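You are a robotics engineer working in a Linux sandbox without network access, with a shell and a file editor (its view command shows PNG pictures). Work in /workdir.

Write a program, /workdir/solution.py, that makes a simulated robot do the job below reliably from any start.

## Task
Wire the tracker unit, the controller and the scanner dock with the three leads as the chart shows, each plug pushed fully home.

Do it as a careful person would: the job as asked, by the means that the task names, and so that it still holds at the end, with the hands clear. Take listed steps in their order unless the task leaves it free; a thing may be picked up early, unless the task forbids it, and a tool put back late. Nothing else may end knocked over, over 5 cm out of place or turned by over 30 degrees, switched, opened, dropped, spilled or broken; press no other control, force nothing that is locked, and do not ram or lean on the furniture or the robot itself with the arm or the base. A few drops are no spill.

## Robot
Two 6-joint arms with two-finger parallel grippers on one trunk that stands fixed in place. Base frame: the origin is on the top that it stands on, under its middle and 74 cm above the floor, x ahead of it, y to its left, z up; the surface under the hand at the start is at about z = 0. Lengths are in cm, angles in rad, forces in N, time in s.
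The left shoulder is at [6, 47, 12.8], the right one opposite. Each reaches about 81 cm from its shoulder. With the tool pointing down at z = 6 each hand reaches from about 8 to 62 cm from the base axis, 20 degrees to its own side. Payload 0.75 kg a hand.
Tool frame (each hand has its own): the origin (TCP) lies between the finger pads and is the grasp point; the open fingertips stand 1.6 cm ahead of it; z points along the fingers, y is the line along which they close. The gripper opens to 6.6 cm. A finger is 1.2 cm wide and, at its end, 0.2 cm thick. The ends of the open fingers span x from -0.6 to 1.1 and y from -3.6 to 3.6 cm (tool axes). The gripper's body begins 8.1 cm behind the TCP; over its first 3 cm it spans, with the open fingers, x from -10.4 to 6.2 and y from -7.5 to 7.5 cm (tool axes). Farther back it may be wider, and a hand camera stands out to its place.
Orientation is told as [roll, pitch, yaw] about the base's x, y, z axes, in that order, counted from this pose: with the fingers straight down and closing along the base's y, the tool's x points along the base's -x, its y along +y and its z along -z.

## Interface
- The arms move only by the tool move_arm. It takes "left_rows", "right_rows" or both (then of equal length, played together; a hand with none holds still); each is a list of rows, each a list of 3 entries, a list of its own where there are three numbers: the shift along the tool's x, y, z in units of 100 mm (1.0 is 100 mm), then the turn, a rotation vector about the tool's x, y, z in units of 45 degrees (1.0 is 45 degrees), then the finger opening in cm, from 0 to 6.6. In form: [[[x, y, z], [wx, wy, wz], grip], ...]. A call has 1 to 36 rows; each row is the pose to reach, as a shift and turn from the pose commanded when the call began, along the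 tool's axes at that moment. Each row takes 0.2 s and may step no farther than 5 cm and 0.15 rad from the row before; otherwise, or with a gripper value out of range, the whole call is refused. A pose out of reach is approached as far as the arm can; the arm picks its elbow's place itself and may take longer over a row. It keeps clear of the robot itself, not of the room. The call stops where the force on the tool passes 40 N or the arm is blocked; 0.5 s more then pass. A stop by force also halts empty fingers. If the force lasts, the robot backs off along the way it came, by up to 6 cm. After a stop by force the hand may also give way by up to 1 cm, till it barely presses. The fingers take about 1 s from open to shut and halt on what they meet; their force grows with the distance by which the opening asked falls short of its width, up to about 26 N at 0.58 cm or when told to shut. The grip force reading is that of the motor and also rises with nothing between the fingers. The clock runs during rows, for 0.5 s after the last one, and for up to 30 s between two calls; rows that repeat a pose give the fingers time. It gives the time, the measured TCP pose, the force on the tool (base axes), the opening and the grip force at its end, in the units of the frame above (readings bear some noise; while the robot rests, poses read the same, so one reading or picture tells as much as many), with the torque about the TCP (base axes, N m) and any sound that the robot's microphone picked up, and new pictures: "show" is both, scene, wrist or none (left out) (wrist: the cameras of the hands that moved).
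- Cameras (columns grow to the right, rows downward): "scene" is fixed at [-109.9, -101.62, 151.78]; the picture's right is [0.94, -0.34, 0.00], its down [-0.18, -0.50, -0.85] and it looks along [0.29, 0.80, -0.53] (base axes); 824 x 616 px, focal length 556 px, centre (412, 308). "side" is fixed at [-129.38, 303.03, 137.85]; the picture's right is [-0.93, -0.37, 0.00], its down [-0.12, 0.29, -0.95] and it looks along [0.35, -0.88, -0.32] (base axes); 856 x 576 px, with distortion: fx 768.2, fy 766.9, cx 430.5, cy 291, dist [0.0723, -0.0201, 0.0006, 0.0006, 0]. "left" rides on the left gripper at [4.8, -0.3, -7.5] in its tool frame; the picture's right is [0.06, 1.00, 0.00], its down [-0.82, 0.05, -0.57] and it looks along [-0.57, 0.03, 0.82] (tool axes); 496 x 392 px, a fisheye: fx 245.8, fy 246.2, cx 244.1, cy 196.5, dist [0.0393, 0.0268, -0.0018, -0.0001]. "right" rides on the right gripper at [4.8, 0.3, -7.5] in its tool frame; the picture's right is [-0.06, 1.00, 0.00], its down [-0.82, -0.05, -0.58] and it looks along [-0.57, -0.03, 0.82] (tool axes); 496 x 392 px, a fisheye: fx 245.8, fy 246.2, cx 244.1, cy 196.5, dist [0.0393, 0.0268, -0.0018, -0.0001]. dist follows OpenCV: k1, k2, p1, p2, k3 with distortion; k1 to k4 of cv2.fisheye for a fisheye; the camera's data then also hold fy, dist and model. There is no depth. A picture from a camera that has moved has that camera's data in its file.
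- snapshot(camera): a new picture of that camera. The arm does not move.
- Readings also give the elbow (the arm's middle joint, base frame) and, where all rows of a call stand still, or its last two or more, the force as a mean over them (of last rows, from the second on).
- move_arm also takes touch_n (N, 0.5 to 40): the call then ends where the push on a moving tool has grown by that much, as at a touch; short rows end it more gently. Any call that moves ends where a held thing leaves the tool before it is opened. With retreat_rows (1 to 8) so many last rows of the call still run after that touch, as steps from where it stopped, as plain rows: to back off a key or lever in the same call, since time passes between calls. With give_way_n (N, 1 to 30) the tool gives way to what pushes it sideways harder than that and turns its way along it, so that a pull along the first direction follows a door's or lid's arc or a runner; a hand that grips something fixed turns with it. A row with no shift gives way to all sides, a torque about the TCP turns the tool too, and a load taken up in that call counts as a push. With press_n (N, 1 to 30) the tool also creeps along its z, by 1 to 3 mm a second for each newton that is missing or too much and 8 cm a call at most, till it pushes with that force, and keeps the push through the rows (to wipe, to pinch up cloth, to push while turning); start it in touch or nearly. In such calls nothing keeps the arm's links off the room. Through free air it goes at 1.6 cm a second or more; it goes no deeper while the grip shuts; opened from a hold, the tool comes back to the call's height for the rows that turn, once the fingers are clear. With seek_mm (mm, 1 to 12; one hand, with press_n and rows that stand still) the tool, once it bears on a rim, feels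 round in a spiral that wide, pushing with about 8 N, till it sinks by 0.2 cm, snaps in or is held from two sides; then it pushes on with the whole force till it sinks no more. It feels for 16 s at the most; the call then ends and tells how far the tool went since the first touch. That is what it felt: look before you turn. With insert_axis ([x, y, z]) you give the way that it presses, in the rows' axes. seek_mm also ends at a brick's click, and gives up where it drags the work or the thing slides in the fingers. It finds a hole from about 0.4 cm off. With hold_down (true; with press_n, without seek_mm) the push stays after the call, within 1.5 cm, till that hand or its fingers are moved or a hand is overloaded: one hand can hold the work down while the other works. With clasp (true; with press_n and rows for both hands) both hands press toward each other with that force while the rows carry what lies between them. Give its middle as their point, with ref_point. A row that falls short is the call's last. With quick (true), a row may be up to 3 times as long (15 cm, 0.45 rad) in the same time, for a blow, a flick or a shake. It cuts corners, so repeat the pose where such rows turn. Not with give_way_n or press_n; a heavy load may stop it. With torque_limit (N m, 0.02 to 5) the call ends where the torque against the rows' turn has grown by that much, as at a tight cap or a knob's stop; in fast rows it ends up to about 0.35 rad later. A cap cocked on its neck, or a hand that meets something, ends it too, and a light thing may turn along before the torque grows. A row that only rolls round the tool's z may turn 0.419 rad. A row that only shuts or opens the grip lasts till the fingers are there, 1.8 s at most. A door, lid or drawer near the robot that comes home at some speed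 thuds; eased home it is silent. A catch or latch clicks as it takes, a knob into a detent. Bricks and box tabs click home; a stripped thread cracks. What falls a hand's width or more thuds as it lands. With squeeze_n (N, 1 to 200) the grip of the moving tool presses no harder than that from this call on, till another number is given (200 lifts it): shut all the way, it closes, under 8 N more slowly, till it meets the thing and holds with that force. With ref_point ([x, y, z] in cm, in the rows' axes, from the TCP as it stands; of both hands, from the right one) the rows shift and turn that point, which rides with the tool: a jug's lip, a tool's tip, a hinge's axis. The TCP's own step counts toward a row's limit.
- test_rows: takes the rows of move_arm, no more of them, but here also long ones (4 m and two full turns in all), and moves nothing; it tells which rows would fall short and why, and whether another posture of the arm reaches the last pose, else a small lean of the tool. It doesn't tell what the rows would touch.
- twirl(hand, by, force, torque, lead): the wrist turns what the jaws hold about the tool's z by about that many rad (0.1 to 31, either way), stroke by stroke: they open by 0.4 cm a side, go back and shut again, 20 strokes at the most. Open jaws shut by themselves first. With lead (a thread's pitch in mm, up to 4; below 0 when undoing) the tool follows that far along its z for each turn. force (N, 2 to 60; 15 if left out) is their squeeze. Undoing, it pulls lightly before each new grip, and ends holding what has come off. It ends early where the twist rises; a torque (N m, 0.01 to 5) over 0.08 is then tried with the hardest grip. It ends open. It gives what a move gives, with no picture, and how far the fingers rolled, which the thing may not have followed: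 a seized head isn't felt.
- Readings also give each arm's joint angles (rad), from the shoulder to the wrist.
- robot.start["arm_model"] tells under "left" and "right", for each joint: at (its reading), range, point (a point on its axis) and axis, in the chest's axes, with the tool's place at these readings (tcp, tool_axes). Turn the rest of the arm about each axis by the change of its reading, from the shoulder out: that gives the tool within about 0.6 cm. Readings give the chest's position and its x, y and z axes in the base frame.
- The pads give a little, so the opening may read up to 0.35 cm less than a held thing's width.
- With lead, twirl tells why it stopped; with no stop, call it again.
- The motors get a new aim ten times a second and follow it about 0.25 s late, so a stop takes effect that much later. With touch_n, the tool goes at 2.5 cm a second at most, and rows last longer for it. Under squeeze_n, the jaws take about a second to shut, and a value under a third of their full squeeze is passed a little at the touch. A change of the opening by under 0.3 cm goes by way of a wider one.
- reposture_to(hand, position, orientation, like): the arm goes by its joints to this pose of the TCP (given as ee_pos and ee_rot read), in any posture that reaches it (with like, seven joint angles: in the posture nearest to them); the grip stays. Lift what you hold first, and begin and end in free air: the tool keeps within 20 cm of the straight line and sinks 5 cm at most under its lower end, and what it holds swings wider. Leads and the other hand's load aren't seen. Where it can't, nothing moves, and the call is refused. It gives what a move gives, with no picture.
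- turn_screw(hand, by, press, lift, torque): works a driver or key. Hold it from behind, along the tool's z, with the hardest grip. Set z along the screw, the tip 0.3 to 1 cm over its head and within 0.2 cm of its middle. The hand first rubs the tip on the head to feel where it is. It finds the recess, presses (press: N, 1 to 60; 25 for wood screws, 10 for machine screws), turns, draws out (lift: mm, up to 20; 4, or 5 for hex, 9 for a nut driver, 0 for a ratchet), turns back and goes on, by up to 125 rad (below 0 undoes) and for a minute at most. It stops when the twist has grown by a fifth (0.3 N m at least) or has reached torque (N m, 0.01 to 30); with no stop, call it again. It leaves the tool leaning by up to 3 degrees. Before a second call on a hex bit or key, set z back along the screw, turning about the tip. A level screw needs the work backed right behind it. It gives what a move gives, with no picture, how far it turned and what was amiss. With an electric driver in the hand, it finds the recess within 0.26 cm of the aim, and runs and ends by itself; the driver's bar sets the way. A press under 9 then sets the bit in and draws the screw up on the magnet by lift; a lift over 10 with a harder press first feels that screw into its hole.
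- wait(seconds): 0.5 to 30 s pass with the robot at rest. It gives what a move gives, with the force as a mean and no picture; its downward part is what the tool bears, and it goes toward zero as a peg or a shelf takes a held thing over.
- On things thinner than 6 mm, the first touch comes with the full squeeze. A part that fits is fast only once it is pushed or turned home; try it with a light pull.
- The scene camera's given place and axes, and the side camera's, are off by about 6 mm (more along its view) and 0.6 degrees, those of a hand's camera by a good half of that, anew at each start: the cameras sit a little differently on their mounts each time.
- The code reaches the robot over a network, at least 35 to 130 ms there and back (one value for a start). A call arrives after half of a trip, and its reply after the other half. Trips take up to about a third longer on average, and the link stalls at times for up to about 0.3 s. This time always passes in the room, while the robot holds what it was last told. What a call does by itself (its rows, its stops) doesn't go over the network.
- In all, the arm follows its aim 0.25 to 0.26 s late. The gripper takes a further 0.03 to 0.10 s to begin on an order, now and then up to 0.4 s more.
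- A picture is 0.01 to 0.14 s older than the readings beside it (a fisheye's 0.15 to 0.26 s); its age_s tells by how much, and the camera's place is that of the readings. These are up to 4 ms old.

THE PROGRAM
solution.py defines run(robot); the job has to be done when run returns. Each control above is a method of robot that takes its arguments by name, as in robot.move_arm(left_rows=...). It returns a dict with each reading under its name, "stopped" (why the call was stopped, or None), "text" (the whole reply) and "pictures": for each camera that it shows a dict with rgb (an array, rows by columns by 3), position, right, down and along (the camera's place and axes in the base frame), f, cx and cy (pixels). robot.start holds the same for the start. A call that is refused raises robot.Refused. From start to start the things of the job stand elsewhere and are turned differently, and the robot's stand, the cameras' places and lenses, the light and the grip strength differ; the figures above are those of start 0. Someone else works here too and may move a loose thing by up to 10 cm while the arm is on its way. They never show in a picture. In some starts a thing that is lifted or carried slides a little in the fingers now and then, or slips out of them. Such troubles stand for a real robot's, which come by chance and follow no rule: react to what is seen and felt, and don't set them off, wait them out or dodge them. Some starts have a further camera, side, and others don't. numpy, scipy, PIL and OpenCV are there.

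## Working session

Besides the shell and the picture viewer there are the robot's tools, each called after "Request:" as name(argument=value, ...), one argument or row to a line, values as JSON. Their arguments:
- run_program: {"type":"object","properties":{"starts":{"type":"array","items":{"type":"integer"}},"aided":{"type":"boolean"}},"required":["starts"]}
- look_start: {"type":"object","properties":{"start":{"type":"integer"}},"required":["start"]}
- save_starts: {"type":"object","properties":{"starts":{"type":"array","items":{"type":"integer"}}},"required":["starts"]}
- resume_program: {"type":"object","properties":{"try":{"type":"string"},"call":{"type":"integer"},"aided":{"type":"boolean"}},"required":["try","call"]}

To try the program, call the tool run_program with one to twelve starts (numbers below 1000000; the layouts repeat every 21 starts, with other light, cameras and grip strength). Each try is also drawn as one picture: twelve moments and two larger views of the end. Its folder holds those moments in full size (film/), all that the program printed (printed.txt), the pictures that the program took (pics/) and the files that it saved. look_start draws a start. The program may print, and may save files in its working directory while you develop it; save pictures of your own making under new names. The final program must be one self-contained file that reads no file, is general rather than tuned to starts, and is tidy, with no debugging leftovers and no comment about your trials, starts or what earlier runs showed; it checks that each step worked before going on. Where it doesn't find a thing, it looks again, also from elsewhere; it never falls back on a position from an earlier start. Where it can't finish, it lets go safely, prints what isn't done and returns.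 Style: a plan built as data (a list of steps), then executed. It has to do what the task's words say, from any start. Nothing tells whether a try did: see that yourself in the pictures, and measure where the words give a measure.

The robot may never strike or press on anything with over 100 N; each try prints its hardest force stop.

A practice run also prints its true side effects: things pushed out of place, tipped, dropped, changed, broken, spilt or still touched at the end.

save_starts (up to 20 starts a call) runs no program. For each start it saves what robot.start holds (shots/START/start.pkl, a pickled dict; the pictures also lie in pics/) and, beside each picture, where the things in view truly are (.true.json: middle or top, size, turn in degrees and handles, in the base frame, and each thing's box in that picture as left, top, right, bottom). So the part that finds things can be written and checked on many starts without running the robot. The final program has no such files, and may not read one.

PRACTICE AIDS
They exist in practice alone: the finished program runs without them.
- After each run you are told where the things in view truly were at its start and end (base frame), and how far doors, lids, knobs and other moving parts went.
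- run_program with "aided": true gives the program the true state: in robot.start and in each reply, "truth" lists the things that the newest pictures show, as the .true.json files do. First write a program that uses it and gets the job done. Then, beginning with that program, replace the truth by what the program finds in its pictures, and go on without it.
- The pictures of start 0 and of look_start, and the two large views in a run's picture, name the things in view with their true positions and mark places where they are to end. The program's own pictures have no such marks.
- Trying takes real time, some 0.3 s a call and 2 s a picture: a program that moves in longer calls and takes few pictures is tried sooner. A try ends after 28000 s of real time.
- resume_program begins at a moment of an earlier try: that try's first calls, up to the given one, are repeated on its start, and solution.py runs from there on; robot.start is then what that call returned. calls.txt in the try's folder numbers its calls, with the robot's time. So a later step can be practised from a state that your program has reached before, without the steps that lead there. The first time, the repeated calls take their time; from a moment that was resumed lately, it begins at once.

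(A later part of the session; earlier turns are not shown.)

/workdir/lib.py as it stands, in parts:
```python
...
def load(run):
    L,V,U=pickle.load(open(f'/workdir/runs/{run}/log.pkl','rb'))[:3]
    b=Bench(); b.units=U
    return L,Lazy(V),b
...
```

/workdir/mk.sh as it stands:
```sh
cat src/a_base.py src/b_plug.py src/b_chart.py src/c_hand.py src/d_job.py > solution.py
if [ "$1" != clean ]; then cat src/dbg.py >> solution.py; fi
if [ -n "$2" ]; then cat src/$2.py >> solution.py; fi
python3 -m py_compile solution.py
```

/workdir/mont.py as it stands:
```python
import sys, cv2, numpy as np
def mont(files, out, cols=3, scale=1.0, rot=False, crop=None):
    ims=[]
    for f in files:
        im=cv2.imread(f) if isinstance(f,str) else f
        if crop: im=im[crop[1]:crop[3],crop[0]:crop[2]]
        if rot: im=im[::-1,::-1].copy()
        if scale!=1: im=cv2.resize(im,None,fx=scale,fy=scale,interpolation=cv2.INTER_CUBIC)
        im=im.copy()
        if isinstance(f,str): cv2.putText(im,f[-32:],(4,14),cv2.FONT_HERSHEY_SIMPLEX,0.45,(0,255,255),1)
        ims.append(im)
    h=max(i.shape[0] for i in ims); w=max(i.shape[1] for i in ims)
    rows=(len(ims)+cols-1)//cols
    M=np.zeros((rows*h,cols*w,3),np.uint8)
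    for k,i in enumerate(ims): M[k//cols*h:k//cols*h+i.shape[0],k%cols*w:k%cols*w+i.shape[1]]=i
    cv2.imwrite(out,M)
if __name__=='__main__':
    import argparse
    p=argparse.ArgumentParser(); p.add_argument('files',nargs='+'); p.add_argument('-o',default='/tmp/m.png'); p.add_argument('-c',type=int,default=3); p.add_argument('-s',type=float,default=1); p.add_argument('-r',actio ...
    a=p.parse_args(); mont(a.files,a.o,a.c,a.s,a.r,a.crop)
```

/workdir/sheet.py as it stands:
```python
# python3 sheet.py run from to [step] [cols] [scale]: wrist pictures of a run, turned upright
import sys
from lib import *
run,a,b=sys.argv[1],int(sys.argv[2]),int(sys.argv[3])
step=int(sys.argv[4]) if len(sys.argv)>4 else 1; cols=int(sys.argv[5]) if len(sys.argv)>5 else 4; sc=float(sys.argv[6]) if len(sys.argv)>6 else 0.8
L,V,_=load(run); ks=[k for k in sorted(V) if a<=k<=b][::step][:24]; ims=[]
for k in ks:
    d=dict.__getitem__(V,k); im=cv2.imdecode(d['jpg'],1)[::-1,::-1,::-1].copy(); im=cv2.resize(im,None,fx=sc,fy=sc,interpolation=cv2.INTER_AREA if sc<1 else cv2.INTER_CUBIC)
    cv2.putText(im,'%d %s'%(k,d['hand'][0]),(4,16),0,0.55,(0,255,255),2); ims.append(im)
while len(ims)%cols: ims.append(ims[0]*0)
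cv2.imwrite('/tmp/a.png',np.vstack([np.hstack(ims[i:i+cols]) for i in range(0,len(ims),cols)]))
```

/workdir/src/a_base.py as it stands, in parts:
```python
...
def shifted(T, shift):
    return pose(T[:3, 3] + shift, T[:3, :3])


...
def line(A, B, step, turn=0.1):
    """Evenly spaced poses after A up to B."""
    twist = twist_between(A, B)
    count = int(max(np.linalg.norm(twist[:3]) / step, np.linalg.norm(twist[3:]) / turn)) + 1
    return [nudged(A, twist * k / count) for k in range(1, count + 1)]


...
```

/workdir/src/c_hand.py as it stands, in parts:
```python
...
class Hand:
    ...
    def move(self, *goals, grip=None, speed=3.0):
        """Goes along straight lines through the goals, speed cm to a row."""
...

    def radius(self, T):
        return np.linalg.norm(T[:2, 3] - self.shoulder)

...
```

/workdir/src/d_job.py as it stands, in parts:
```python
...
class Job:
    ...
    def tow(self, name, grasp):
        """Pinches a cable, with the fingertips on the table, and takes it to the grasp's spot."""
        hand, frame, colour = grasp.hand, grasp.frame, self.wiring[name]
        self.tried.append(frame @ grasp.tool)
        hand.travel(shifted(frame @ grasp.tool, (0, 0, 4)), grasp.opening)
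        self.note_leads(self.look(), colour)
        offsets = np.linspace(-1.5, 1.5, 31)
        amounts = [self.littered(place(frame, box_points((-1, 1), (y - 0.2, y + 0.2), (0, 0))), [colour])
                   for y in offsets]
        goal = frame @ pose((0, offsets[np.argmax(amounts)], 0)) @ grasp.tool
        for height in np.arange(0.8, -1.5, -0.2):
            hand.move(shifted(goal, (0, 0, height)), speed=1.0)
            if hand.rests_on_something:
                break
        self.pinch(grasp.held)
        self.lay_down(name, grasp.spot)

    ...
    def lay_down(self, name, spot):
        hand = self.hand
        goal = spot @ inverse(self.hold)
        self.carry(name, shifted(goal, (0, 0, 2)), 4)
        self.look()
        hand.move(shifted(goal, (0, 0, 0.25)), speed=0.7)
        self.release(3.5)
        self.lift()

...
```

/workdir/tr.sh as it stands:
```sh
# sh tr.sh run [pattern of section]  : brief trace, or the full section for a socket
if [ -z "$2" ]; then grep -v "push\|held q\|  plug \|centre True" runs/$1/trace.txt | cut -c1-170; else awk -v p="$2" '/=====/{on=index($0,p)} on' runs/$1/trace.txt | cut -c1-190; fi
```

View /tmp/b.png

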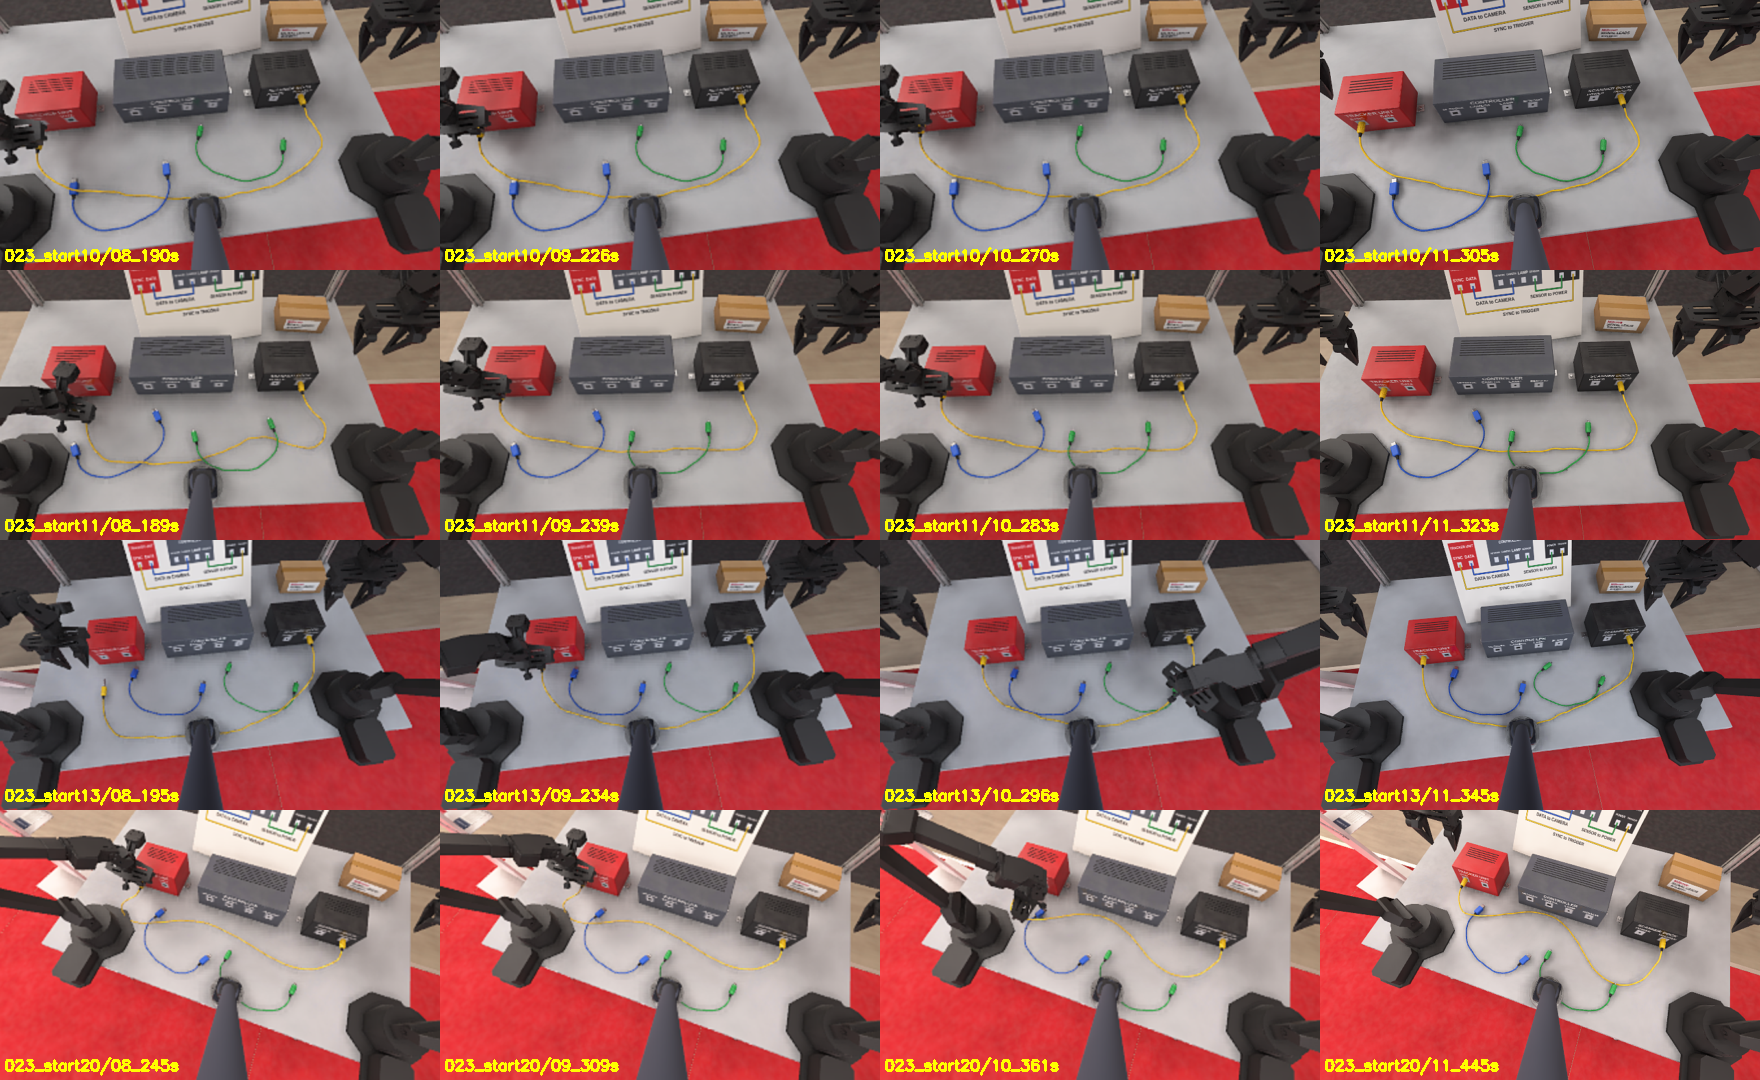

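```bash
cd /workdir; python3 sheet.py 023_start20 204 275 1 4 0.8; python3 - <<'E'
from lib import *
L,V,b=load('023_start20')
for i in list(range(232,248))+list(range(258,272)):
    n,k,r=L[i]
    print(i+1,n, [len(k.get('left_rows',[]))]+[r.get(x) for x in ('left_ee_pos','left_ee_rot','left_ft_force','left_mean force','left_finger_gap')] if n=='move_arm' else '')
E
```

```text
233 snapshot 
234 move_arm [6, [15.02, 35.72, 2.85], [0.0, -0.529, 1.77], [1.0, 0.9, 2.5], [0.65, -0.47, 1.63], 3.98]
235 move_arm [3, [14.83, 35.64, 2.57], [-0.004, -0.538, 1.766], [-0.1, -0.9, 2.4], [0.55, -0.04, 1.85], 3.98]
236 move_arm [3, [14.88, 35.69, 2.34], [0.003, -0.537, 1.761], [-0.1, -1.2, 3.0], [-0.24, -1.15, 1.94], 3.98]
237 move_arm [3, [14.85, 35.67, 2.22], [0.005, -0.537, 1.761], [0.9, 0.7, 2.0], [0.76, -0.11, 1.82], 3.98]
238 move_arm [3, [14.83, 35.47, 2.01], [-0.002, -0.529, 1.757], [0.3, -0.8, 2.2], [0.44, -0.84, 1.7], 3.98]
239 move_arm [3, [14.85, 35.66, 1.87], [0.0, -0.536, 1.763], [-0.8, -0.9, 1.3], [-0.3, -0.73, 1.71], 3.98]
240 move_arm [3, [14.88, 35.67, 1.78], [0.0, -0.536, 1.761], [-0.7, -2.8, 12.1], [-1.23, -2.12, 10.74], 3.96]
241 move_arm [3, [15.59, 35.77, 1.72], [-0.023, -0.532, 1.761], [7.7, -0.6, 10.9], [6.2, -0.64, 10.84], 0.25]
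242 test_rows 
243 move_arm [8, [18.61, 31.37, 3.58], [0.01, -0.546, 1.759], [-2.2, 2.5, -0.3], [-1.93, 2.64, 0.01], 0.23]
244 snapshot 
245 move_arm [5, [18.7, 31.18, 3.21], [-0.016, -0.548, 1.765], [-4.2, 4.8, 36.6], [-3.8, 5.26, 34.71], 0.23]
246 move_arm [3, [18.69, 31.16, 3.32], [-0.019, -0.55, 1.756], [0.5, -0.3, 3.2], [-3.91, 4.57, 37.55], 0.61]
247 move_arm [3, [18.62, 31.17, 3.34], [-0.016, -0.552, 1.758], [-0.8, 1.1, 0.2], [-1.0, 0.55, 1.2], 3.48]
248 move_arm [11, [18.62, 31.22, 13.84], [-0.011, -0.551, 1.763], [-0.8, 0.3, -2.5], [-0.62, -0.47, -2.44], 3.51]
259 snapshot 
260 move_arm [6, [16.78, 35.34, 2.73], [0.0, -0.283, 1.873], [1.1, -0.6, 2.2], [0.75, -0.25, 1.75], 4.0]
261 move_arm [3, [16.68, 35.28, 2.51], [-0.002, -0.282, 1.875], [1.8, -0.5, 2.8], [0.75, 0.15, 1.89], 4.0]
262 move_arm [3, [16.7, 35.48, 2.28], [0.005, -0.283, 1.88], [-0.2, -0.4, 1.5], [-0.24, -0.78, 2.16], 4.0]
263 move_arm [3, [16.72, 35.43, 2.04], [0.005, -0.285, 1.876], [1.8, -1.7, 0.2], [0.61, -0.38, 1.77], 4.0]
264 move_arm [3, [16.65, 35.39, 1.92], [0.002, -0.281, 1.873], [2.1, -1.3, 1.4], [1.27, -0.84, 0.92], 4.0]
265 move_arm [3, [16.7, 35.35, 1.76], [0.0, -0.276, 1.871], [-0.5, -1.7, 3.2], [0.14, -0.85, 2.64], 4.0]
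266 move_arm [3, [16.73, 35.34, 1.74], [-0.002, -0.279, 1.873], [-5.3, 2.5, 24.5], [-5.0, 2.18, 23.54], 3.92]
267 move_arm [3, [16.88, 35.36, 1.73], [-0.007, -0.278, 1.878], [-1.5, 0.7, 22.2], [-1.52, 1.45, 21.92], 0.22]
268 test_rows 
269 move_arm [8, [18.79, 29.75, 3.36], [0.004, -0.292, 1.871], [-1.4, 4.1, 0.3], [-1.11, 3.84, 0.06], 0.2]
270 snapshot 
271 move_arm [4, [18.76, 29.64, 2.24], [-0.011, -0.281, 1.883], [1.4, 0.7, 1.7], [1.35, 1.0, 1.97], 0.2]
272 move_arm [3, [18.68, 29.59, 2.1], [-0.012, -0.283, 1.885], [1.1, -1.5, 0.7], [1.07, -0.57, 1.58], 3.48]
```

View /tmp/a.png

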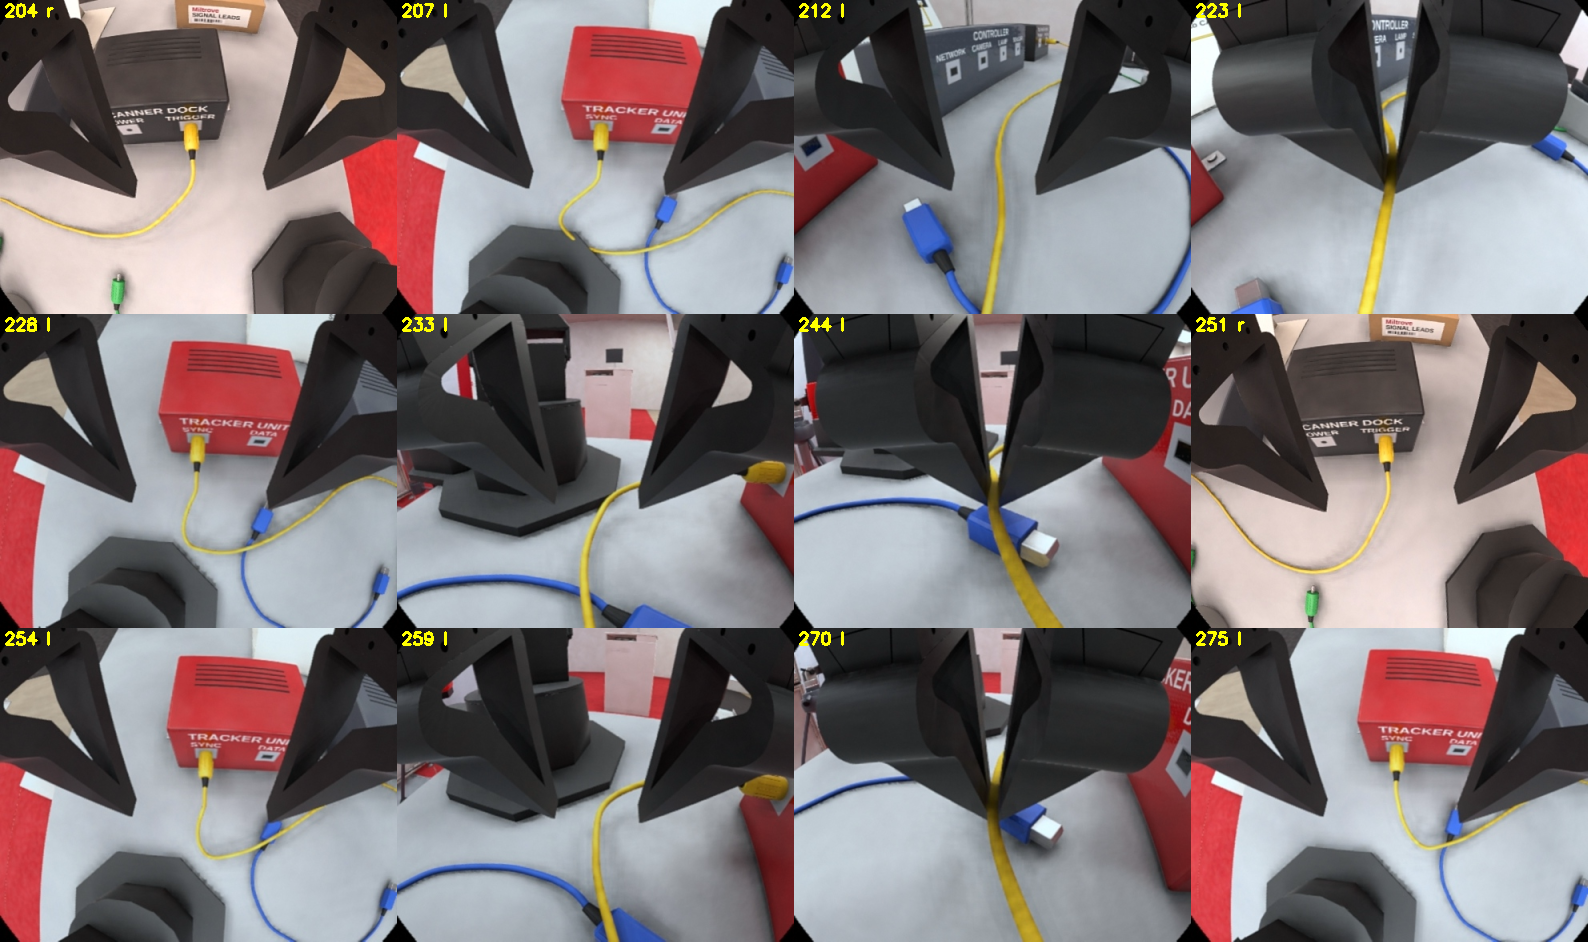

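```bash
cd /workdir; python3 - <<'E'
def sub(f,a,b,n=1):
    s=open(f).read(); assert s.count(a)>=1,(f,a); open(f,'w').write(s.replace(a,b,n))
H='src/c_hand.py'; J='src/d_job.py'
sub(H,'''    def radius(self, T):''','''    def lower(self, goal, step):
        """Sinks toward the goal in small steps, and stops where it meets something."""
        for T in line(self.tool, goal, step):
            self.move(T)
            if self.rests_on_something:
                self.move(shifted(T, (0, 0, 0.1)))
                break

    def radius(self, T):''')
sub(J,'''        for height in np.arange(0.8, -1.5, -0.2):
            hand.move(shifted(goal, (0, 0, height)), speed=1.0)
            if hand.rests_on_something:
                break
''','''        hand.move(shifted(goal, (0, 0, 0.8)), speed=1.0)
        hand.lower(shifted(goal, (0, 0, -1.4)), 0.2)
''')
sub(J,"        hand.move(shifted(goal, (0, 0, 0.25)), speed=0.7)\n","        hand.lower(shifted(goal, (0, 0, 0.25)), 0.4)\n")
E
sh mk.sh
```

```text
(no output)
```

Request:
run_program(
  starts=[21,22,23,24,25,26,27,28,29,30,38,41],
)

```text
start 21: the program ran to its end; ended at 761 s after 540 calls; force stops 0; side effects: none; picture: runs/024_start21/film.png
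truly, at the start (base frame, cm): blue lead middle [9.3, 27.5, 0.3]; blue plug middle [19.2, 38.4, 0.8], turned -97.0 degrees; blue plug middle [16.3, 14.6, 0.8], turned -97.0 degrees; green lead middle [14.6, -5.8, 0.3]; green plug middle [21.9, 6.4, 0.8], turned -85.0 degrees; green plug middle [23.9, -16.5, 0.8], turned -85.0 degrees; yellow lead middle [3.2, 17.3, 0.3]; yellow plug middle [21.8, 52.8, 0.8], turned -95.0 degrees; yellow plug middle [15.5, -20.9, 0.8], turned -95.0 degrees; wiring chart middle [57.3, 18.1, 13.3], turned -93.0 degrees
truly, at the end (base frame, cm): blue lead middle [18.7, 20.5, 3.1]; blue plug middle [27.0, 32.5, 4.9], turned -90.0 degrees; blue plug middle [27.0, 8.5, 5.0], turned -90.0 degrees; green lead middle [17.7, -14.8, 2.7]; green plug middle [26.8, -5.6, 5.0], turned -88.0 degrees; green plug middle [26.9, -22.5, 5.0], turned -91.0 degrees; yellow lead middle [11.5, 7.3, 1.1]; yellow plug middle [27.9, 40.0, 5.0], turned -90.0 degrees; yellow plug middle [27.9, -30.0, 5.0], turned -90.0 degrees; lead carton middle [59.0, -37.0, 3.5], turned -96.0 degrees; wiring chart middle [57.3, 18.1, 13.3], turned -93.0 degrees
all three leads are connected

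start 22: the program ran to its end; ended at 693 s after 462 calls; force stops 0; side effects: none; picture: runs/024_start22/film.png
truly, at the start (base frame, cm): blue lead middle [8.7, 20.9, 0.3]; blue plug middle [21.1, 28.8, 0.8], turned -112.0 degrees; blue plug middle [12.1, 6.6, 0.8], turned -112.0 degrees; green lead middle [10.3, -3.4, 0.9]; green plug middle [20.0, 7.9, 0.8], turned -98.0 degrees; green plug middle [16.7, -14.9, 0.8], turned -98.0 degrees; yellow lead middle [1.5, 3.4, 0.3]; yellow plug middle [19.5, 39.4, 0.8], turned -94.0 degrees; yellow plug middle [14.6, -34.5, 0.8], turned -94.0 degrees; wiring chart middle [55.5, 0.5, 13.3], turned -91.0 degrees; lead carton middle [59.0, -37.0, 3.5], turned -96.0 degrees
truly, at the end (base frame, cm): blue lead middle [18.7, 20.6, 3.2]; blue plug middle [27.0, 32.5, 5.0], turned -90.0 degrees; blue plug middle [27.0, 8.5, 5.0], turned -90.0 degrees; green lead middle [17.7, -15.3, 4.0]; green plug middle [26.9, -5.5, 5.0], turned -90.0 degrees; green plug middle [26.9, -22.5, 5.0], turned -90.0 degrees; yellow lead middle [10.1, 5.7, 1.3]; yellow plug middle [27.9, 40.0, 5.0], turned -90.0 degrees; yellow plug middle [27.9, -30.0, 5.0], turned -90.0 degrees; lead carton middle [59.0, -37.0, 3.5], turned -96.0 degrees
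all three leads are connected

start 23: the program ran to its end; ended at 697 s after 507 calls; force stops 0; side effects: none; picture: runs/024_start23/film.png
truly, at the start (base frame, cm): blue lead middle [7.3, 8.1, 0.3]; blue plug middle [12.7, 21.8, 0.8], turned -76.0 degrees; blue plug middle [18.4, -1.5, 0.8], turned -76.0 degrees; green lead middle [9.3, -27.1, 0.3]; green plug middle [13.8, -13.7, 0.8], turned -73.0 degrees; green plug middle [20.6, -35.7, 0.8], turned -73.0 degrees; yellow lead middle [3.3, -4.7, 0.3]; yellow plug middle [18.6, 32.4, 0.8], turned -90.0 degrees; yellow plug middle [19.2, -41.6, 0.8], turned -89.0 degrees; lead carton middle [59.0, -47.0, 3.5], turned -96.0 degrees
truly, at the end (base frame, cm): blue lead middle [18.7, 10.5, 3.4]; blue plug middle [27.0, 22.5, 5.0], turned -90.0 degrees; blue plug middle [27.0, -1.5, 5.0], turned -90.0 degrees; green lead middle [17.6, -23.9, 2.9]; green plug middle [26.9, -15.5, 5.0], turned -91.0 degrees; green plug middle [26.9, -32.5, 5.0], turned -90.0 degrees; yellow lead middle [9.7, -4.4, 1.3]; yellow plug middle [27.9, 30.0, 5.0], turned -90.0 degrees; yellow plug middle [27.9, -40.0, 5.0], turned -90.0 degrees; lead carton middle [59.0, -47.0, 3.5], turned -96.0 degrees
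all three leads are connected

start 24: the program ran to its end; ended at 771 s after 533 calls; force stops 0; side effects: none; picture: runs/024_start24/film.png
truly, at the start (base frame, cm): blue lead middle [9.1, 21.7, 0.3]; blue plug middle [13.9, 35.6, 0.8], turned -73.0 degrees; blue plug middle [20.8, 12.6, 0.8], turned -73.0 degrees; green lead middle [2.1, -6.5, 0.5]; green plug middle [6.7, 7.1, 0.8], turned -71.0 degrees; green plug middle [13.4, -14.8, 0.8], turned -72.0 degrees; yellow lead middle [5.3, 5.0, 0.3]; yellow plug middle [22.4, 41.2, 0.8], turned -93.0 degrees; yellow plug middle [19.1, -32.7, 0.8], turned -97.0 degrees; wiring chart middle [59.2, 3.4, 13.3], turned -91.0 degrees
truly, at the end (base frame, cm): blue lead middle [19.3, 20.7, 2.4]; blue plug middle [27.0, 32.5, 5.0], turned -90.0 degrees; blue plug middle [27.0, 8.5, 5.0], turned -90.0 degrees; green lead middle [17.4, -13.9, 3.5]; green plug middle [26.9, -5.5, 5.0], turned -90.0 degrees; green plug middle [26.9, -22.5, 5.0], turned -91.0 degrees; yellow lead middle [10.0, 4.7, 1.2]; yellow plug middle [27.9, 40.0, 5.0], turned -90.0 degrees; yellow plug middle [27.9, -30.0, 5.0], turned -90.0 degrees; lead carton middle [59.0, -37.0, 3.5], turned -96.0 degrees
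all three leads are connected

start 25: the program ran to its end; ended at 706 s after 506 calls; force stops 0; side effects: none; picture: runs/024_start25/film.png
truly, at the start (base frame, cm): blue lead middle [8.9, 16.0, 0.3]; blue plug middle [18.4, 27.0, 0.8], turned -95.0 degrees; blue plug middle [16.3, 3.1, 0.8], turned -95.0 degrees; green lead middle [0.2, -5.3, 0.5]; green plug middle [5.4, 7.9, 0.8], turned -76.0 degrees; green plug middle [11.1, -14.4, 0.8], turned -75.0 degrees; yellow lead middle [6.3, 2.6, 0.3]; yellow plug middle [23.1, 39.0, 0.8], turned -92.0 degrees; yellow plug middle [20.6, -34.9, 0.8], turned -92.0 degrees; wiring chart middle [59.7, 14.9, 13.3], turned -87.0 degrees; lead carton middle [59.0, -37.0, 3.5], turned -96.0 degrees
truly, at the end (base frame, cm): blue lead middle [18.7, 20.7, 3.3]; blue plug middle [27.0, 32.5, 4.9], turned -90.0 degrees; blue plug middle [27.0, 8.5, 5.0], turned -90.0 degrees; green lead middle [17.6, -13.8, 3.0]; green plug middle [26.9, -5.5, 5.0], turned -90.0 degrees; green plug middle [26.9, -22.5, 5.0], turned -90.0 degrees; yellow lead middle [10.2, 4.4, 1.3]; yellow plug middle [27.9, 40.0, 5.0], turned -90.0 degrees; yellow plug middle [27.9, -30.0, 5.0], turned -89.0 degrees; lead carton middle [59.0, -37.0, 3.5], turned -96.0 degrees
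all three leads are connected

start 26: the program ran to its end; ended at 776 s after 506 calls; force stops 0; side effects: none; picture: runs/024_start26/film.png
truly, at the start (base frame, cm): blue lead middle [11.8, 26.3, 0.3]; blue plug middle [23.5, 35.2, 0.8], turned -108.0 degrees; blue plug middle [16.3, 12.3, 0.8], turned -108.0 degrees; green lead middle [6.7, -11.0, 0.3]; green plug middle [18.5, -3.1, 0.8], turned -110.0 degrees; green plug middle [10.5, -24.7, 0.8], turned -111.0 degrees; yellow lead middle [5.4, 15.7, 0.3]; yellow plug middle [21.0, 52.7, 0.8], turned -90.0 degrees; yellow plug middle [20.9, -21.4, 0.8], turned -90.0 degrees; wiring chart middle [61.2, 5.8, 13.3], turned -89.0 degrees
truly, at the end (base frame, cm): blue lead middle [18.7, 21.2, 4.6]; blue plug middle [27.0, 32.6, 5.0], turned -93.0 degrees; blue plug middle [27.0, 8.5, 5.0], turned -90.0 degrees; green lead middle [17.8, -13.6, 2.5]; green plug middle [26.9, -5.5, 5.0], turned -91.0 degrees; green plug middle [26.9, -22.5, 5.0], turned -89.0 degrees; yellow lead middle [14.9, 4.9, 1.2]; yellow plug middle [27.8, 40.0, 5.0], turned -90.0 degrees; yellow plug middle [27.9, -30.0, 5.0], turned -90.0 degrees; lead carton middle [59.0, -37.0, 3.5], turned -96.0 degrees
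clear SYNC: the fingers closed on nothing
all three leads are connected

start 27: the program ran to its end; ended at 828 s after 573 calls; force stops 0; side effects: none; picture: runs/024_start27/film.png
truly, at the start (base frame, cm): blue lead middle [2.7, 21.8, 0.4]; blue plug middle [14.7, 30.4, 0.8], turned -109.0 degrees; blue plug middle [6.8, 7.6, 0.8], turned -109.0 degrees; green lead middle [5.9, -12.9, 0.4]; green plug middle [14.8, -2.5, 0.8], turned -99.0 degrees; green plug middle [13.5, -25.6, 0.8], turned -100.0 degrees; yellow lead middle [8.0, 13.1, 0.3]; yellow plug middle [24.5, 49.5, 0.8], turned -91.0 degrees; yellow plug middle [22.9, -24.5, 0.8], turned -94.0 degrees; wiring chart middle [56.4, 8.5, 13.3], turned -90.0 degrees
truly, at the end (base frame, cm): blue lead middle [18.7, 20.5, 3.3]; blue plug middle [27.0, 32.5, 5.0], turned -90.0 degrees; blue plug middle [27.0, 8.5, 5.0], turned -90.0 degrees; green lead middle [17.6, -13.9, 2.7]; green plug middle [26.9, -5.5, 5.0], turned -90.0 degrees; green plug middle [26.9, -22.5, 5.0], turned -90.0 degrees; yellow lead middle [12.0, 6.7, 1.5]; yellow plug middle [27.9, 40.0, 5.0], turned -90.0 degrees; yellow plug middle [27.9, -30.0, 5.0], turned -90.0 degrees; lead carton middle [59.0, -37.0, 3.5], turned -96.0 degrees
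all three leads are connected

start 28: the program ran to its end; ended at 679 s after 449 calls; force stops 0; side effects: none; picture: runs/024_start28/film.png
truly, at the start (base frame, cm): blue lead middle [6.3, 5.1, 0.3]; blue plug middle [19.8, 10.4, 0.8], turned -126.0 degrees; blue plug middle [6.8, -9.8, 0.8], turned -124.0 degrees; green lead middle [11.2, -13.3, 0.3]; green plug middle [21.4, -3.4, 0.8], turned -100.0 degrees; green plug middle [17.5, -26.1, 0.8], turned -100.0 degrees; yellow lead middle [7.4, -7.4, 0.3]; yellow plug middle [22.0, 29.9, 0.8], turned -87.0 degrees; yellow plug middle [23.4, -44.1, 0.8], turned -89.0 degrees; lead carton middle [59.0, -47.0, 3.5], turned -96.0 degrees
truly, at the end (base frame, cm): blue lead middle [19.0, 10.5, 2.6]; blue plug middle [27.0, 22.5, 5.0], turned -90.0 degrees; blue plug middle [27.0, -1.5, 5.0], turned -90.0 degrees; green lead middle [17.6, -24.0, 3.0]; green plug middle [26.9, -15.5, 5.0], turned -90.0 degrees; green plug middle [26.9, -32.5, 5.0], turned -90.0 degrees; yellow lead middle [14.2, -6.7, 1.3]; yellow plug middle [27.9, 30.0, 5.0], turned -90.0 degrees; yellow plug middle [27.9, -40.0, 5.0], turned -90.0 degrees; lead carton middle [59.0, -47.0, 3.5], turned -96.0 degrees
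all three leads are connected

start 29: the program ran to its end; ended at 634 s after 415 calls; force stops 0; side effects: none; picture: runs/024_start29/film.png
truly, at the start (base frame, cm): blue lead middle [8.1, 26.7, 0.3]; blue plug middle [21.6, 32.5, 0.8], turned -122.0 degrees; blue plug middle [9.1, 12.0, 0.8], turned -121.0 degrees; green lead middle [9.1, -7.1, 0.3]; green plug middle [20.9, 0.7, 0.8], turned -111.0 degrees; green plug middle [12.7, -20.9, 0.8], turned -111.0 degrees; yellow lead middle [5.4, 2.3, 0.3]; yellow plug middle [19.4, 39.9, 0.8], turned -88.0 degrees; yellow plug middle [22.4, -34.0, 0.8], turned -88.0 degrees; wiring chart middle [61.3, 5.4, 13.3], turned -89.0 degrees; lead carton middle [59.0, -37.0, 3.5], turned -96.0 degrees
truly, at the end (base frame, cm): blue lead middle [18.9, 20.5, 2.9]; blue plug middle [27.0, 32.5, 5.0], turned -90.0 degrees; blue plug middle [27.0, 8.5, 5.0], turned -90.0 degrees; green lead middle [17.5, -13.9, 3.3]; green plug middle [26.9, -5.5, 5.0], turned -90.0 degrees; green plug middle [26.9, -22.5, 5.0], turned -90.0 degrees; yellow lead middle [10.2, 3.6, 1.5]; yellow plug middle [27.9, 40.0, 5.0], turned -90.0 degrees; yellow plug middle [27.9, -30.0, 5.0], turned -90.0 degrees; lead carton middle [59.0, -37.0, 3.5], turned -96.0 degrees
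all three leads are connected

start 30: the program ran to its end; ended at 741 s after 518 calls; force stops 0; side effects: none; picture: runs/024_start30/film.png
truly, at the start (base frame, cm): blue lead middle [12.0, 20.1, 0.3]; blue plug middle [23.7, 29.0, 0.8], turned -107.0 degrees; blue plug middle [16.6, 6.1, 0.8], turned -107.0 degrees; green lead middle [3.0, -4.0, 0.3]; green plug middle [5.6, 10.0, 0.8], turned -65.0 degrees; green plug middle [15.4, -10.8, 0.8], turned -65.0 degrees; yellow lead middle [1.8, 5.6, 0.3]; yellow plug middle [21.9, 40.5, 0.8], turned -97.0 degrees; yellow plug middle [12.9, -33.0, 0.8], turned -97.0 degrees; wiring chart middle [55.9, 6.4, 13.3], turned -93.0 degrees; lead carton middle [59.0, -37.0, 3.5], turned -96.0 degrees
truly, at the end (base frame, cm): blue lead middle [19.2, 20.7, 2.3]; blue plug middle [27.0, 32.5, 4.9], turned -90.0 degrees; blue plug middle [27.0, 8.5, 5.0], turned -90.0 degrees; green lead middle [17.5, -14.1, 3.1]; green plug middle [26.9, -5.5, 5.0], turned -90.0 degrees; green plug middle [26.9, -22.5, 4.9], turned -90.0 degrees; yellow lead middle [10.6, 4.6, 1.2]; yellow plug middle [27.9, 40.0, 5.0], turned -90.0 degrees; yellow plug middle [27.9, -30.0, 5.0], turned -89.0 degrees; lead carton middle [59.0, -37.0, 3.5], turned -96.0 degrees
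connect SENSOR: there is no free way for the plug
while laying the plug down: there is no free way for the plug
while laying the plug down: there is no free way for the plug
all three leads are connected

start 38: the program ran to its end; ended at 773 s after 580 calls; force stops 0; side effects: none; picture: runs/024_start38/film.png
truly, at the start (base frame, cm): blue lead middle [12.3, 12.6, 0.3]; blue plug middle [23.1, 22.6, 0.8], turned -102.0 degrees; blue plug middle [18.2, -0.9, 0.8], turned -102.0 degrees; green lead middle [7.5, -19.5, 0.3]; green plug middle [16.9, -8.9, 0.8], turned -96.0 degrees; green plug middle [14.5, -31.8, 0.8], turned -96.0 degrees; yellow lead middle [1.0, -1.8, 0.3]; yellow plug middle [13.8, 36.3, 0.8], turned -86.0 degrees; yellow plug middle [19.2, -37.5, 0.8], turned -86.0 degrees
truly, at the end (base frame, cm): blue lead middle [18.8, 10.3, 3.1]; blue plug middle [27.0, 22.5, 5.0], turned -90.0 degrees; blue plug middle [27.0, -1.5, 5.0], turned -90.0 degrees; green lead middle [17.6, -23.9, 2.8]; green plug middle [26.9, -15.5, 5.0], turned -90.0 degrees; green plug middle [26.9, -32.5, 4.9], turned -90.0 degrees; yellow lead middle [10.1, -5.4, 1.3]; yellow plug middle [27.9, 30.0, 5.0], turned -90.0 degrees; yellow plug middle [27.9, -40.0, 5.0], turned -90.0 degrees; lead carton middle [59.0, -47.0, 3.5], turned -96.0 degrees
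connect SYNC: the fingers closed on nothing
all three leads are connected

start 41: the program ran to its end; ended at 691 s after 477 calls; force stops 0; side effects: yellow lead is still touched; picture: runs/024_start41/film.png
truly, at the start (base frame, cm): blue lead middle [6.2, 24.8, 0.3]; blue plug middle [19.3, 31.4, 0.8], turned -118.0 degrees; blue plug middle [8.1, 10.2, 0.8], turned -118.0 degrees; green lead middle [2.2, -6.5, 0.3]; green plug middle [12.3, 3.4, 0.8], turned -100.0 degrees; green plug middle [8.4, -19.3, 0.8], turned -100.0 degrees; yellow lead middle [15.5, 16.0, 0.5]; yellow plug middle [25.3, 51.9, 0.8], turned -95.0 degrees; yellow plug middle [18.9, -21.9, 0.8], turned -95.0 degrees; wiring chart middle [59.0, 9.5, 13.3], turned -96.0 degrees; lead carton middle [59.0, -37.0, 3.5], turned -96.0 degrees
truly, at the end (base frame, cm): blue lead middle [18.7, 20.5, 3.3]; blue plug middle [27.0, 32.5, 4.9], turned -90.0 degrees; blue plug middle [27.0, 8.5, 5.0], turned -90.0 degrees; green lead middle [17.5, -13.9, 3.0]; green plug middle [26.9, -5.5, 5.0], turned -90.0 degrees; green plug middle [26.9, -22.5, 5.0], turned -90.0 degrees; yellow lead middle [19.5, 9.0, 1.8]; yellow plug middle [27.9, 40.0, 5.0], turned 90.0 degrees; yellow plug middle [27.9, -30.0, 5.0], turned -90.0 degrees; lead carton middle [59.0, -37.0, 3.5], turned -96.0 degrees
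connect DATA: the plug has shifted in the fingers
clear SYNC: the lead cannot be drawn away from the arm's foot
clear SYNC: the lead cannot be drawn away from the arm's foot
clear SYNC: the lead cannot be drawn away from the arm's foot
clear SYNC: the lead cannot be drawn away from the arm's foot
clear SYNC: the lead cannot be drawn away from the arm's foot
all three leads are connected
```

```bash
cd /workdir; for s in 41 26; do echo "######## $s"; sh tr.sh 024_start$s | cut -c1-150; done; python3 sheet.py 024_start41 415 477 1 4 0.8
```

```text
######## 41
  18 units [array([28.27, 35.88,  0.29]), array([28.43,  4.7 ,  0.27]), array([ 28.58, -26.55,   0.28])] [array([ 4.62, -0.26, -6.92]), array([ 5.11, 
  21 wiring {'SYNC': 'yellow', 'DATA': 'blue', 'CAMERA': 'blue', 'SENSOR': 'green', 'POWER': 'green', 'TRIGGER': 'yellow'}
  30 search () {'DATA': array([ 20.41,  30.16, -29.04]), 'CAMERA': array([  9.03,   9.06, -26.77]), 'SENSOR': array([13.81,  2.59, -9.3 ]), 'POWER': a
  30 ===== connect SENSOR () {} t=59
  35  grasp (0.8,) right [ 12.2    3.05   1.78  -0.   -15.13  -9.76] along -1.7 open 4.0 room 2.2 None
  47   pinch 1.48 [ 12.39   2.97   1.2    0.23 -19.11  -9.88] [0.38 1.4  1.95]
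  65    SOUND snap
  72   short 0.06 q 0.99 loc 124 [-0.06  0.01  0.05  1.08  0.27 -0.24]
  73 ===== connect CAMERA () {} t=122
  79  grasp (0.8,) left [  7.82   9.84   1.77   0.   -18.74 -27.51] along -1.7 open 4.0 room 2.1 None
  96   pinch 1.69 [  8.44  10.35   1.26   0.38 -18.96 -29.17] [ 0.06  3.65 -0.01]
 118    SOUND snap
 125   short -0.0 q 1.00 loc 103 [ 0.    0.05 -0.01 -0.47  1.8  -0.07]
 126 ===== connect DATA () {} t=203
 131  grasp (0.8,) left [ 18.7   31.17   1.7    0.18 -17.6  -23.63] along -2.1 open 4.9 room 1.4 None
 146   pinch 1.71 [ 18.92  31.1    2.02   0.26 -18.53 -23.42] [-0.74  0.25 -1.1 ]
 153 ===== let_go DATA <run_path>.Trouble: the plug has shifted in the fingers
 164   laid [ 15.5   26.15  14.1   -0.57 -17.11  -1.59] [ 0.46  0.03 -2.34]
 165 ===== connect SYNC () {} t=246
 178  grasp (0.8,) left [ 24.79  50.22   1.33  -0.52  -4.51 -16.59] along -0.7 open 4.9 room 1.3 [16.33 25.57  0.29]
 203   pinch 1.48 [ 24.56  50.03   1.92  -0.11  -5.84 -16.33] [-2.45 -0.99 -0.12]
 212   laid [16.04 26.07 13.83  0.65 -6.33 -0.11] [-0.46  0.11 -2.23]
 216  grasp (0.8,) left [ 14.21  24.48   1.53   0.   -15.18   2.84] along -1.7 open 2.9 room 4.5 None
 232   pinch 1.44 [ 14.1   24.83   1.77   0.36 -17.88   3.49] [-0.63 -0.57  1.29]
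 270    SOUND snap
 277   short 0.06 q 0.97 loc 63 [-0.06  0.02  0.03 -0.3  -0.05 -0.43]
 278 ===== connect TRIGGER () {} t=396
 283  grasp (0.8,) right [ 17.87 -21.91   1.77   0.   -15.62 -14.02] along -1.7 open 4.0 room 8.7 None
 295   pinch 1.47 [ 17.84 -21.92   1.78  -0.21 -18.6  -14.79] [-0.99 -3.38  0.25]
 323    SOUND snap
 330   short 0.09 q 0.98 loc 68 [-0.09  0.    0.08 -0.2   0.66  0.12]
 331 ===== connect POWER () {} t=474
 335  grasp (0.8,) right [  7.99 -20.91   1.75   0.   -14.79 -21.36] along -1.7 open 4.0 room 7.5 None
 346   pinch 1.46 [  8.27 -20.68   1.25   0.59 -18.89 -21.79] [ 0.09  3.5  -0.61]
 368    SOUND snap
 375   short 0.1 q 1.00 loc 62 [-0.1   0.01  0.08 -0.16 -0.32 -0.44]
 376 ===== connect DATA () {} t=540
 382  grasp (0.8,) left [ 16.53  27.07   1.67  -0.   -19.99  -1.25] along -1.7 open 2.9 room 2.2 None
 393   pinch 1.68 [ 16.75  27.     1.97  -0.04 -17.89  -1.25] [-0.36 -0.67  1.37]
 417    SOUND snap
 426   short -0.11 q 1.00 loc 54 [ 0.11  0.03 -0.11 -0.28 -1.06  0.2 ]
 427 ===== clear DATA
 429   from foot 11.01 loc 55
 429 ===== clear SYNC
 431   from foot 0.22 loc 51
 431 ===== let_go SYNC <run_path>.Trouble: the lead cannot be drawn away from the arm's foot
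 432 ===== connect SYNC () {} t=622
 432 ===== clear DATA
 434   from foot 11.01 loc 56
 434 ===== clear SYNC
 436   from foot 0.22 loc 48
 436 ===== let_go SYNC <run_path>.Trouble: the lead cannot be drawn away from the arm's foot
 437 ===== connect SYNC () {} t=628
 437 ===== clear DATA
 439   from foot 11.01 loc 50
 439 ===== clear SYNC
 441   from foot 0.22 loc 52
 441 ===== let_go SYNC <run_path>.Trouble: the lead cannot be drawn away from the arm's foot
 442 ===== connect SYNC () {} t=634
 442 ===== clear DATA
 444   from foot 11.01 loc 51
 444 ===== clear SYNC
 446   from foot 0.22 loc 50
 446 ===== let_go SYNC <run_path>.Trouble: the lead cannot be drawn away from the arm's foot
 447 ===== connect SYNC () {} t=639
 447 ===== clear DATA
 449   from foot 11.01 loc 54
 449 ===== clear SYNC
 451   from foot 0.22 loc 49
 451 ===== let_go SYNC <run_path>.Trouble: the lead cannot be drawn away from the arm's foot
 452 ===== clear TRIGGER
 455   from foot 13.13 loc 26
 455 ===== check SENSOR
 457   short 0.05 q 1.00 loc 181 [-0.05  0.04  0.04  0.27  0.61 -0.36]
 458 ===== check CAMERA
 461   short -0.02 q 1.00 loc 164 [ 0.02  0.02 -0.07 -0.31  1.13  0.38]
 462 ===== check DATA
 464   short 0.01 q 1.00 loc 109 [-0.01  0.04 -0.08  0.49 -0.79  0.26]
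 465 ===== check SYNC
 467   short 0.01 q 1.00 loc 55 [-0.01  0.01 -0.06  0.39  1.07  0.06]
 468 ===== check TRIGGER
 471   short 0.09 q 1.00 loc 67 [-0.09  0.02  0.06 -0.25  0.37 -0.1 ]
 472 ===== check POWER
 474   short 0.11 q 1.00 loc 100 [-0.11  0.02  0.08  0.07  0.87 -0.34]
######## 26
  18 units [array([28.07, 36.74,  0.77]), array([28.5 ,  5.55,  0.76]), array([ 28.91, -25.64,   0.77])] [array([ 4.52, -0.46, -7.46]), array([ 4.55, 
  21 wiring {'SYNC': 'yellow', 'DATA': 'blue', 'CAMERA': 'blue', 'SENSOR': 'green', 'POWER': 'green', 'TRIGGER': 'yellow'}
  30 search () {'DATA': array([ 21.98,  36.22, 151.97]), 'CAMERA': array([ 17.6 ,  12.27, -16.97]), 'SENSOR': array([ 20.07,  -2.99, -18.21]), 'POWER'
  30 ===== connect SENSOR () {} t=60
  34  grasp (0.8,) right [ 18.56  -2.64   1.68   0.   -15.1  -18.79] along -1.7 open 4.0 room 4.4 None
  49   pinch 1.44 [ 18.64  -2.77   1.75   0.03 -18.44 -18.94] [ 0.5  -0.52  2.12]
  73    SOUND snap
  80   short 0.04 q 0.99 loc 103 [-0.04  0.02  0.04  0.4   0.26 -0.46]
  81 ===== connect CAMERA () {} t=135
  86  grasp (0.8,) left [ 15.95  12.79   1.72   0.   -18.01 -16.73] along -1.7 open 4.0 room 5.3 None
  98   pinch 1.7 [ 16.12  12.81   1.65   0.06 -18.68 -17.58] [-0.24  0.78 -0.88]
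 120    SOUND snap
 127   short -0.03 q 1.00 loc 88 [ 0.03  0.04 -0.02  0.18  0.46 -0.13]
 128 ===== connect DATA () {} t=209
 133  grasp (0.8,) left [ 23.47  33.98   1.92  -0.   -18.2   14.29] along -1.4 open 4.0 room 1.5 None
 156   pinch 1.67 [ 23.5   35.07   2.11  -0.64 -19.37  14.67] [ 1.2  -1.69  1.11]
 180    SOUND snap
 189   short -0.06 q 0.99 loc 64 [ 0.06  0.02 -0.11 -0.34 -2.43  0.28]
 190 ===== connect SYNC () {} t=295
 195  grasp (0.8,) left [20.69 51.72  1.29  0.   26.76  0.45] along -2.1 open 4.0 room 1.5 [14.24 24.3   0.77]
 210   pinch 1.46 [20.13 52.1   1.73 -0.06 26.97  1.27] [-3.2  -0.07  0.21]
 222   laid [11.47 24.93 13.81  1.36 28.86  0.08] [ 0.46  0.48 -2.52]
 227  grasp (0.8,) left [ 12.67  25.27   1.78  -0.   -14.87 -36.58] along -1.7 open 4.0 room 3.5 None
 246   pinch 1.46 [ 12.89  25.24   1.45  -0.15 -17.49 -37.24] [ 0.09  1.15 -0.23]
 284    SOUND snap
 291   short 0.0 q 1.00 loc 43 [-0.    0.   -0.02 -0.89  0.89 -0.15]
 292 ===== connect TRIGGER () {} t=442
 297  grasp (0.8,) right [ 20.02 -20.4    1.79   0.   -16.07 -12.74] along -1.7 open 4.0 room 10.7 None
 309   pinch 1.45 [ 20.06 -20.34   1.76  -0.13 -18.84 -13.83] [0.69 0.21 1.88]
 339    SOUND snap
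 346   short 0.08 q 1.00 loc 56 [-0.08 -0.    0.08  0.49  0.31  0.16]
 347 ===== connect POWER () {} t=523
 351  grasp (0.8,) right [ 10.74 -24.49   1.78  -0.   -16.49 -24.01] along -1.7 open 4.0 room 4.6 None
 362   pinch 1.43 [ 10.95 -24.54   1.83   0.17 -17.83 -24.47] [ 0.51 -2.19  0.05]
 382    SOUND snap
 389   short 0.1 q 1.00 loc 55 [-0.1   0.01  0.03  1.64 -2.26  0.42]
 390 ===== clear DATA
 393   from foot 9.07 loc 39
 393 ===== clear SYNC
 395   from foot -2.07 loc 32
 398  PULL contact [ 9.5  36.25  0.8 ]
 398  TOW () left [  8.97  33.26   1.97   0.   -17.19  85.6 ] along 0.0 open 4.0 room 1.5 [12.9  28.77 85.6 ]
 407 ===== let_go SYNC <run_path>.Trouble: the fingers closed on nothing
 409 ===== connect SYNC () {} t=614
 409 ===== clear DATA
 411   from foot 9.07 loc 54
 411 ===== clear SYNC
 413   from foot -2.07 loc 50
 416  PULL contact [ 9.25 36.25  0.8 ]
 416  TOW () left [  8.68  32.98   1.92   0.   -31.51  84.38] along 0.0 open 4.0 room 1.9 [12.56 28.7  84.38]
 427   pinch 0.28 [  7.1   33.15   2.     1.38 -31.95  84.46] [-9.55 -1.93 17.24]
 436   laid [ 12.44  28.43  14.1    0.03 -31.41  84.95] [-0.57  0.54 -2.35]
 438   from foot -0.83 loc 40
 441  PULL contact [11.5 37.   0.8]
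 441  TOW () left [ 10.73  26.1    1.97   0.   -17.19 -89.36] along 0.0 open 4.0 room 1.9 [14.69 21.54 90.64]
 452   pinch 0.28 [ 11.58  25.94   1.82   0.62 -17.78 -88.11] [ 5.59 11.91 15.19]
 460   laid [ 14.49  21.67  14.    -0.2  -17.68 -89.06] [-0.01 -0.24 -2.41]
 462   from foot 0.94 loc 44
 462 ===== clear TRIGGER
 465   from foot 8.18 loc 51
 465 ===== check SENSOR
 467   short 0.06 q 1.00 loc 172 [-0.06  0.03  0.02 -0.27  1.76 -0.94]
 468 ===== check CAMERA
 471   short 0.05 q 1.00 loc 158 [-0.05 -0.01 -0.05  0.32  0.48 -0.28]
 472 ===== check DATA
 474   short 0.04 q 1.00 loc 109 [-0.04  0.07 -0.08 -1.09  1.83 -2.33]
 475 ===== check SYNC
 477   short 0.08 q 1.00 loc 53 [-0.08  0.01 -0.02  0.19  0.79 -0.14]
 478 ===== check TRIGGER
 481   short 0.06 q 1.00 loc 71 [-0.06  0.02  0.03 -0.36  0.81 -0.03]
 482 ===== check POWER
 484   short 0.13 q 1.00 loc 100 [-0.13  0.    0.04  0.31  0.17  0.27]
 488   pinch 1.43 [ 27.07 -21.87   6.21   0.29 -16.58   0.83] [-3.53 -3.93  1.97]
 503   short 0.08 q 1.00 loc 58 [-0.08  0.01  0.06  1.1  -0.24  0.59]
```

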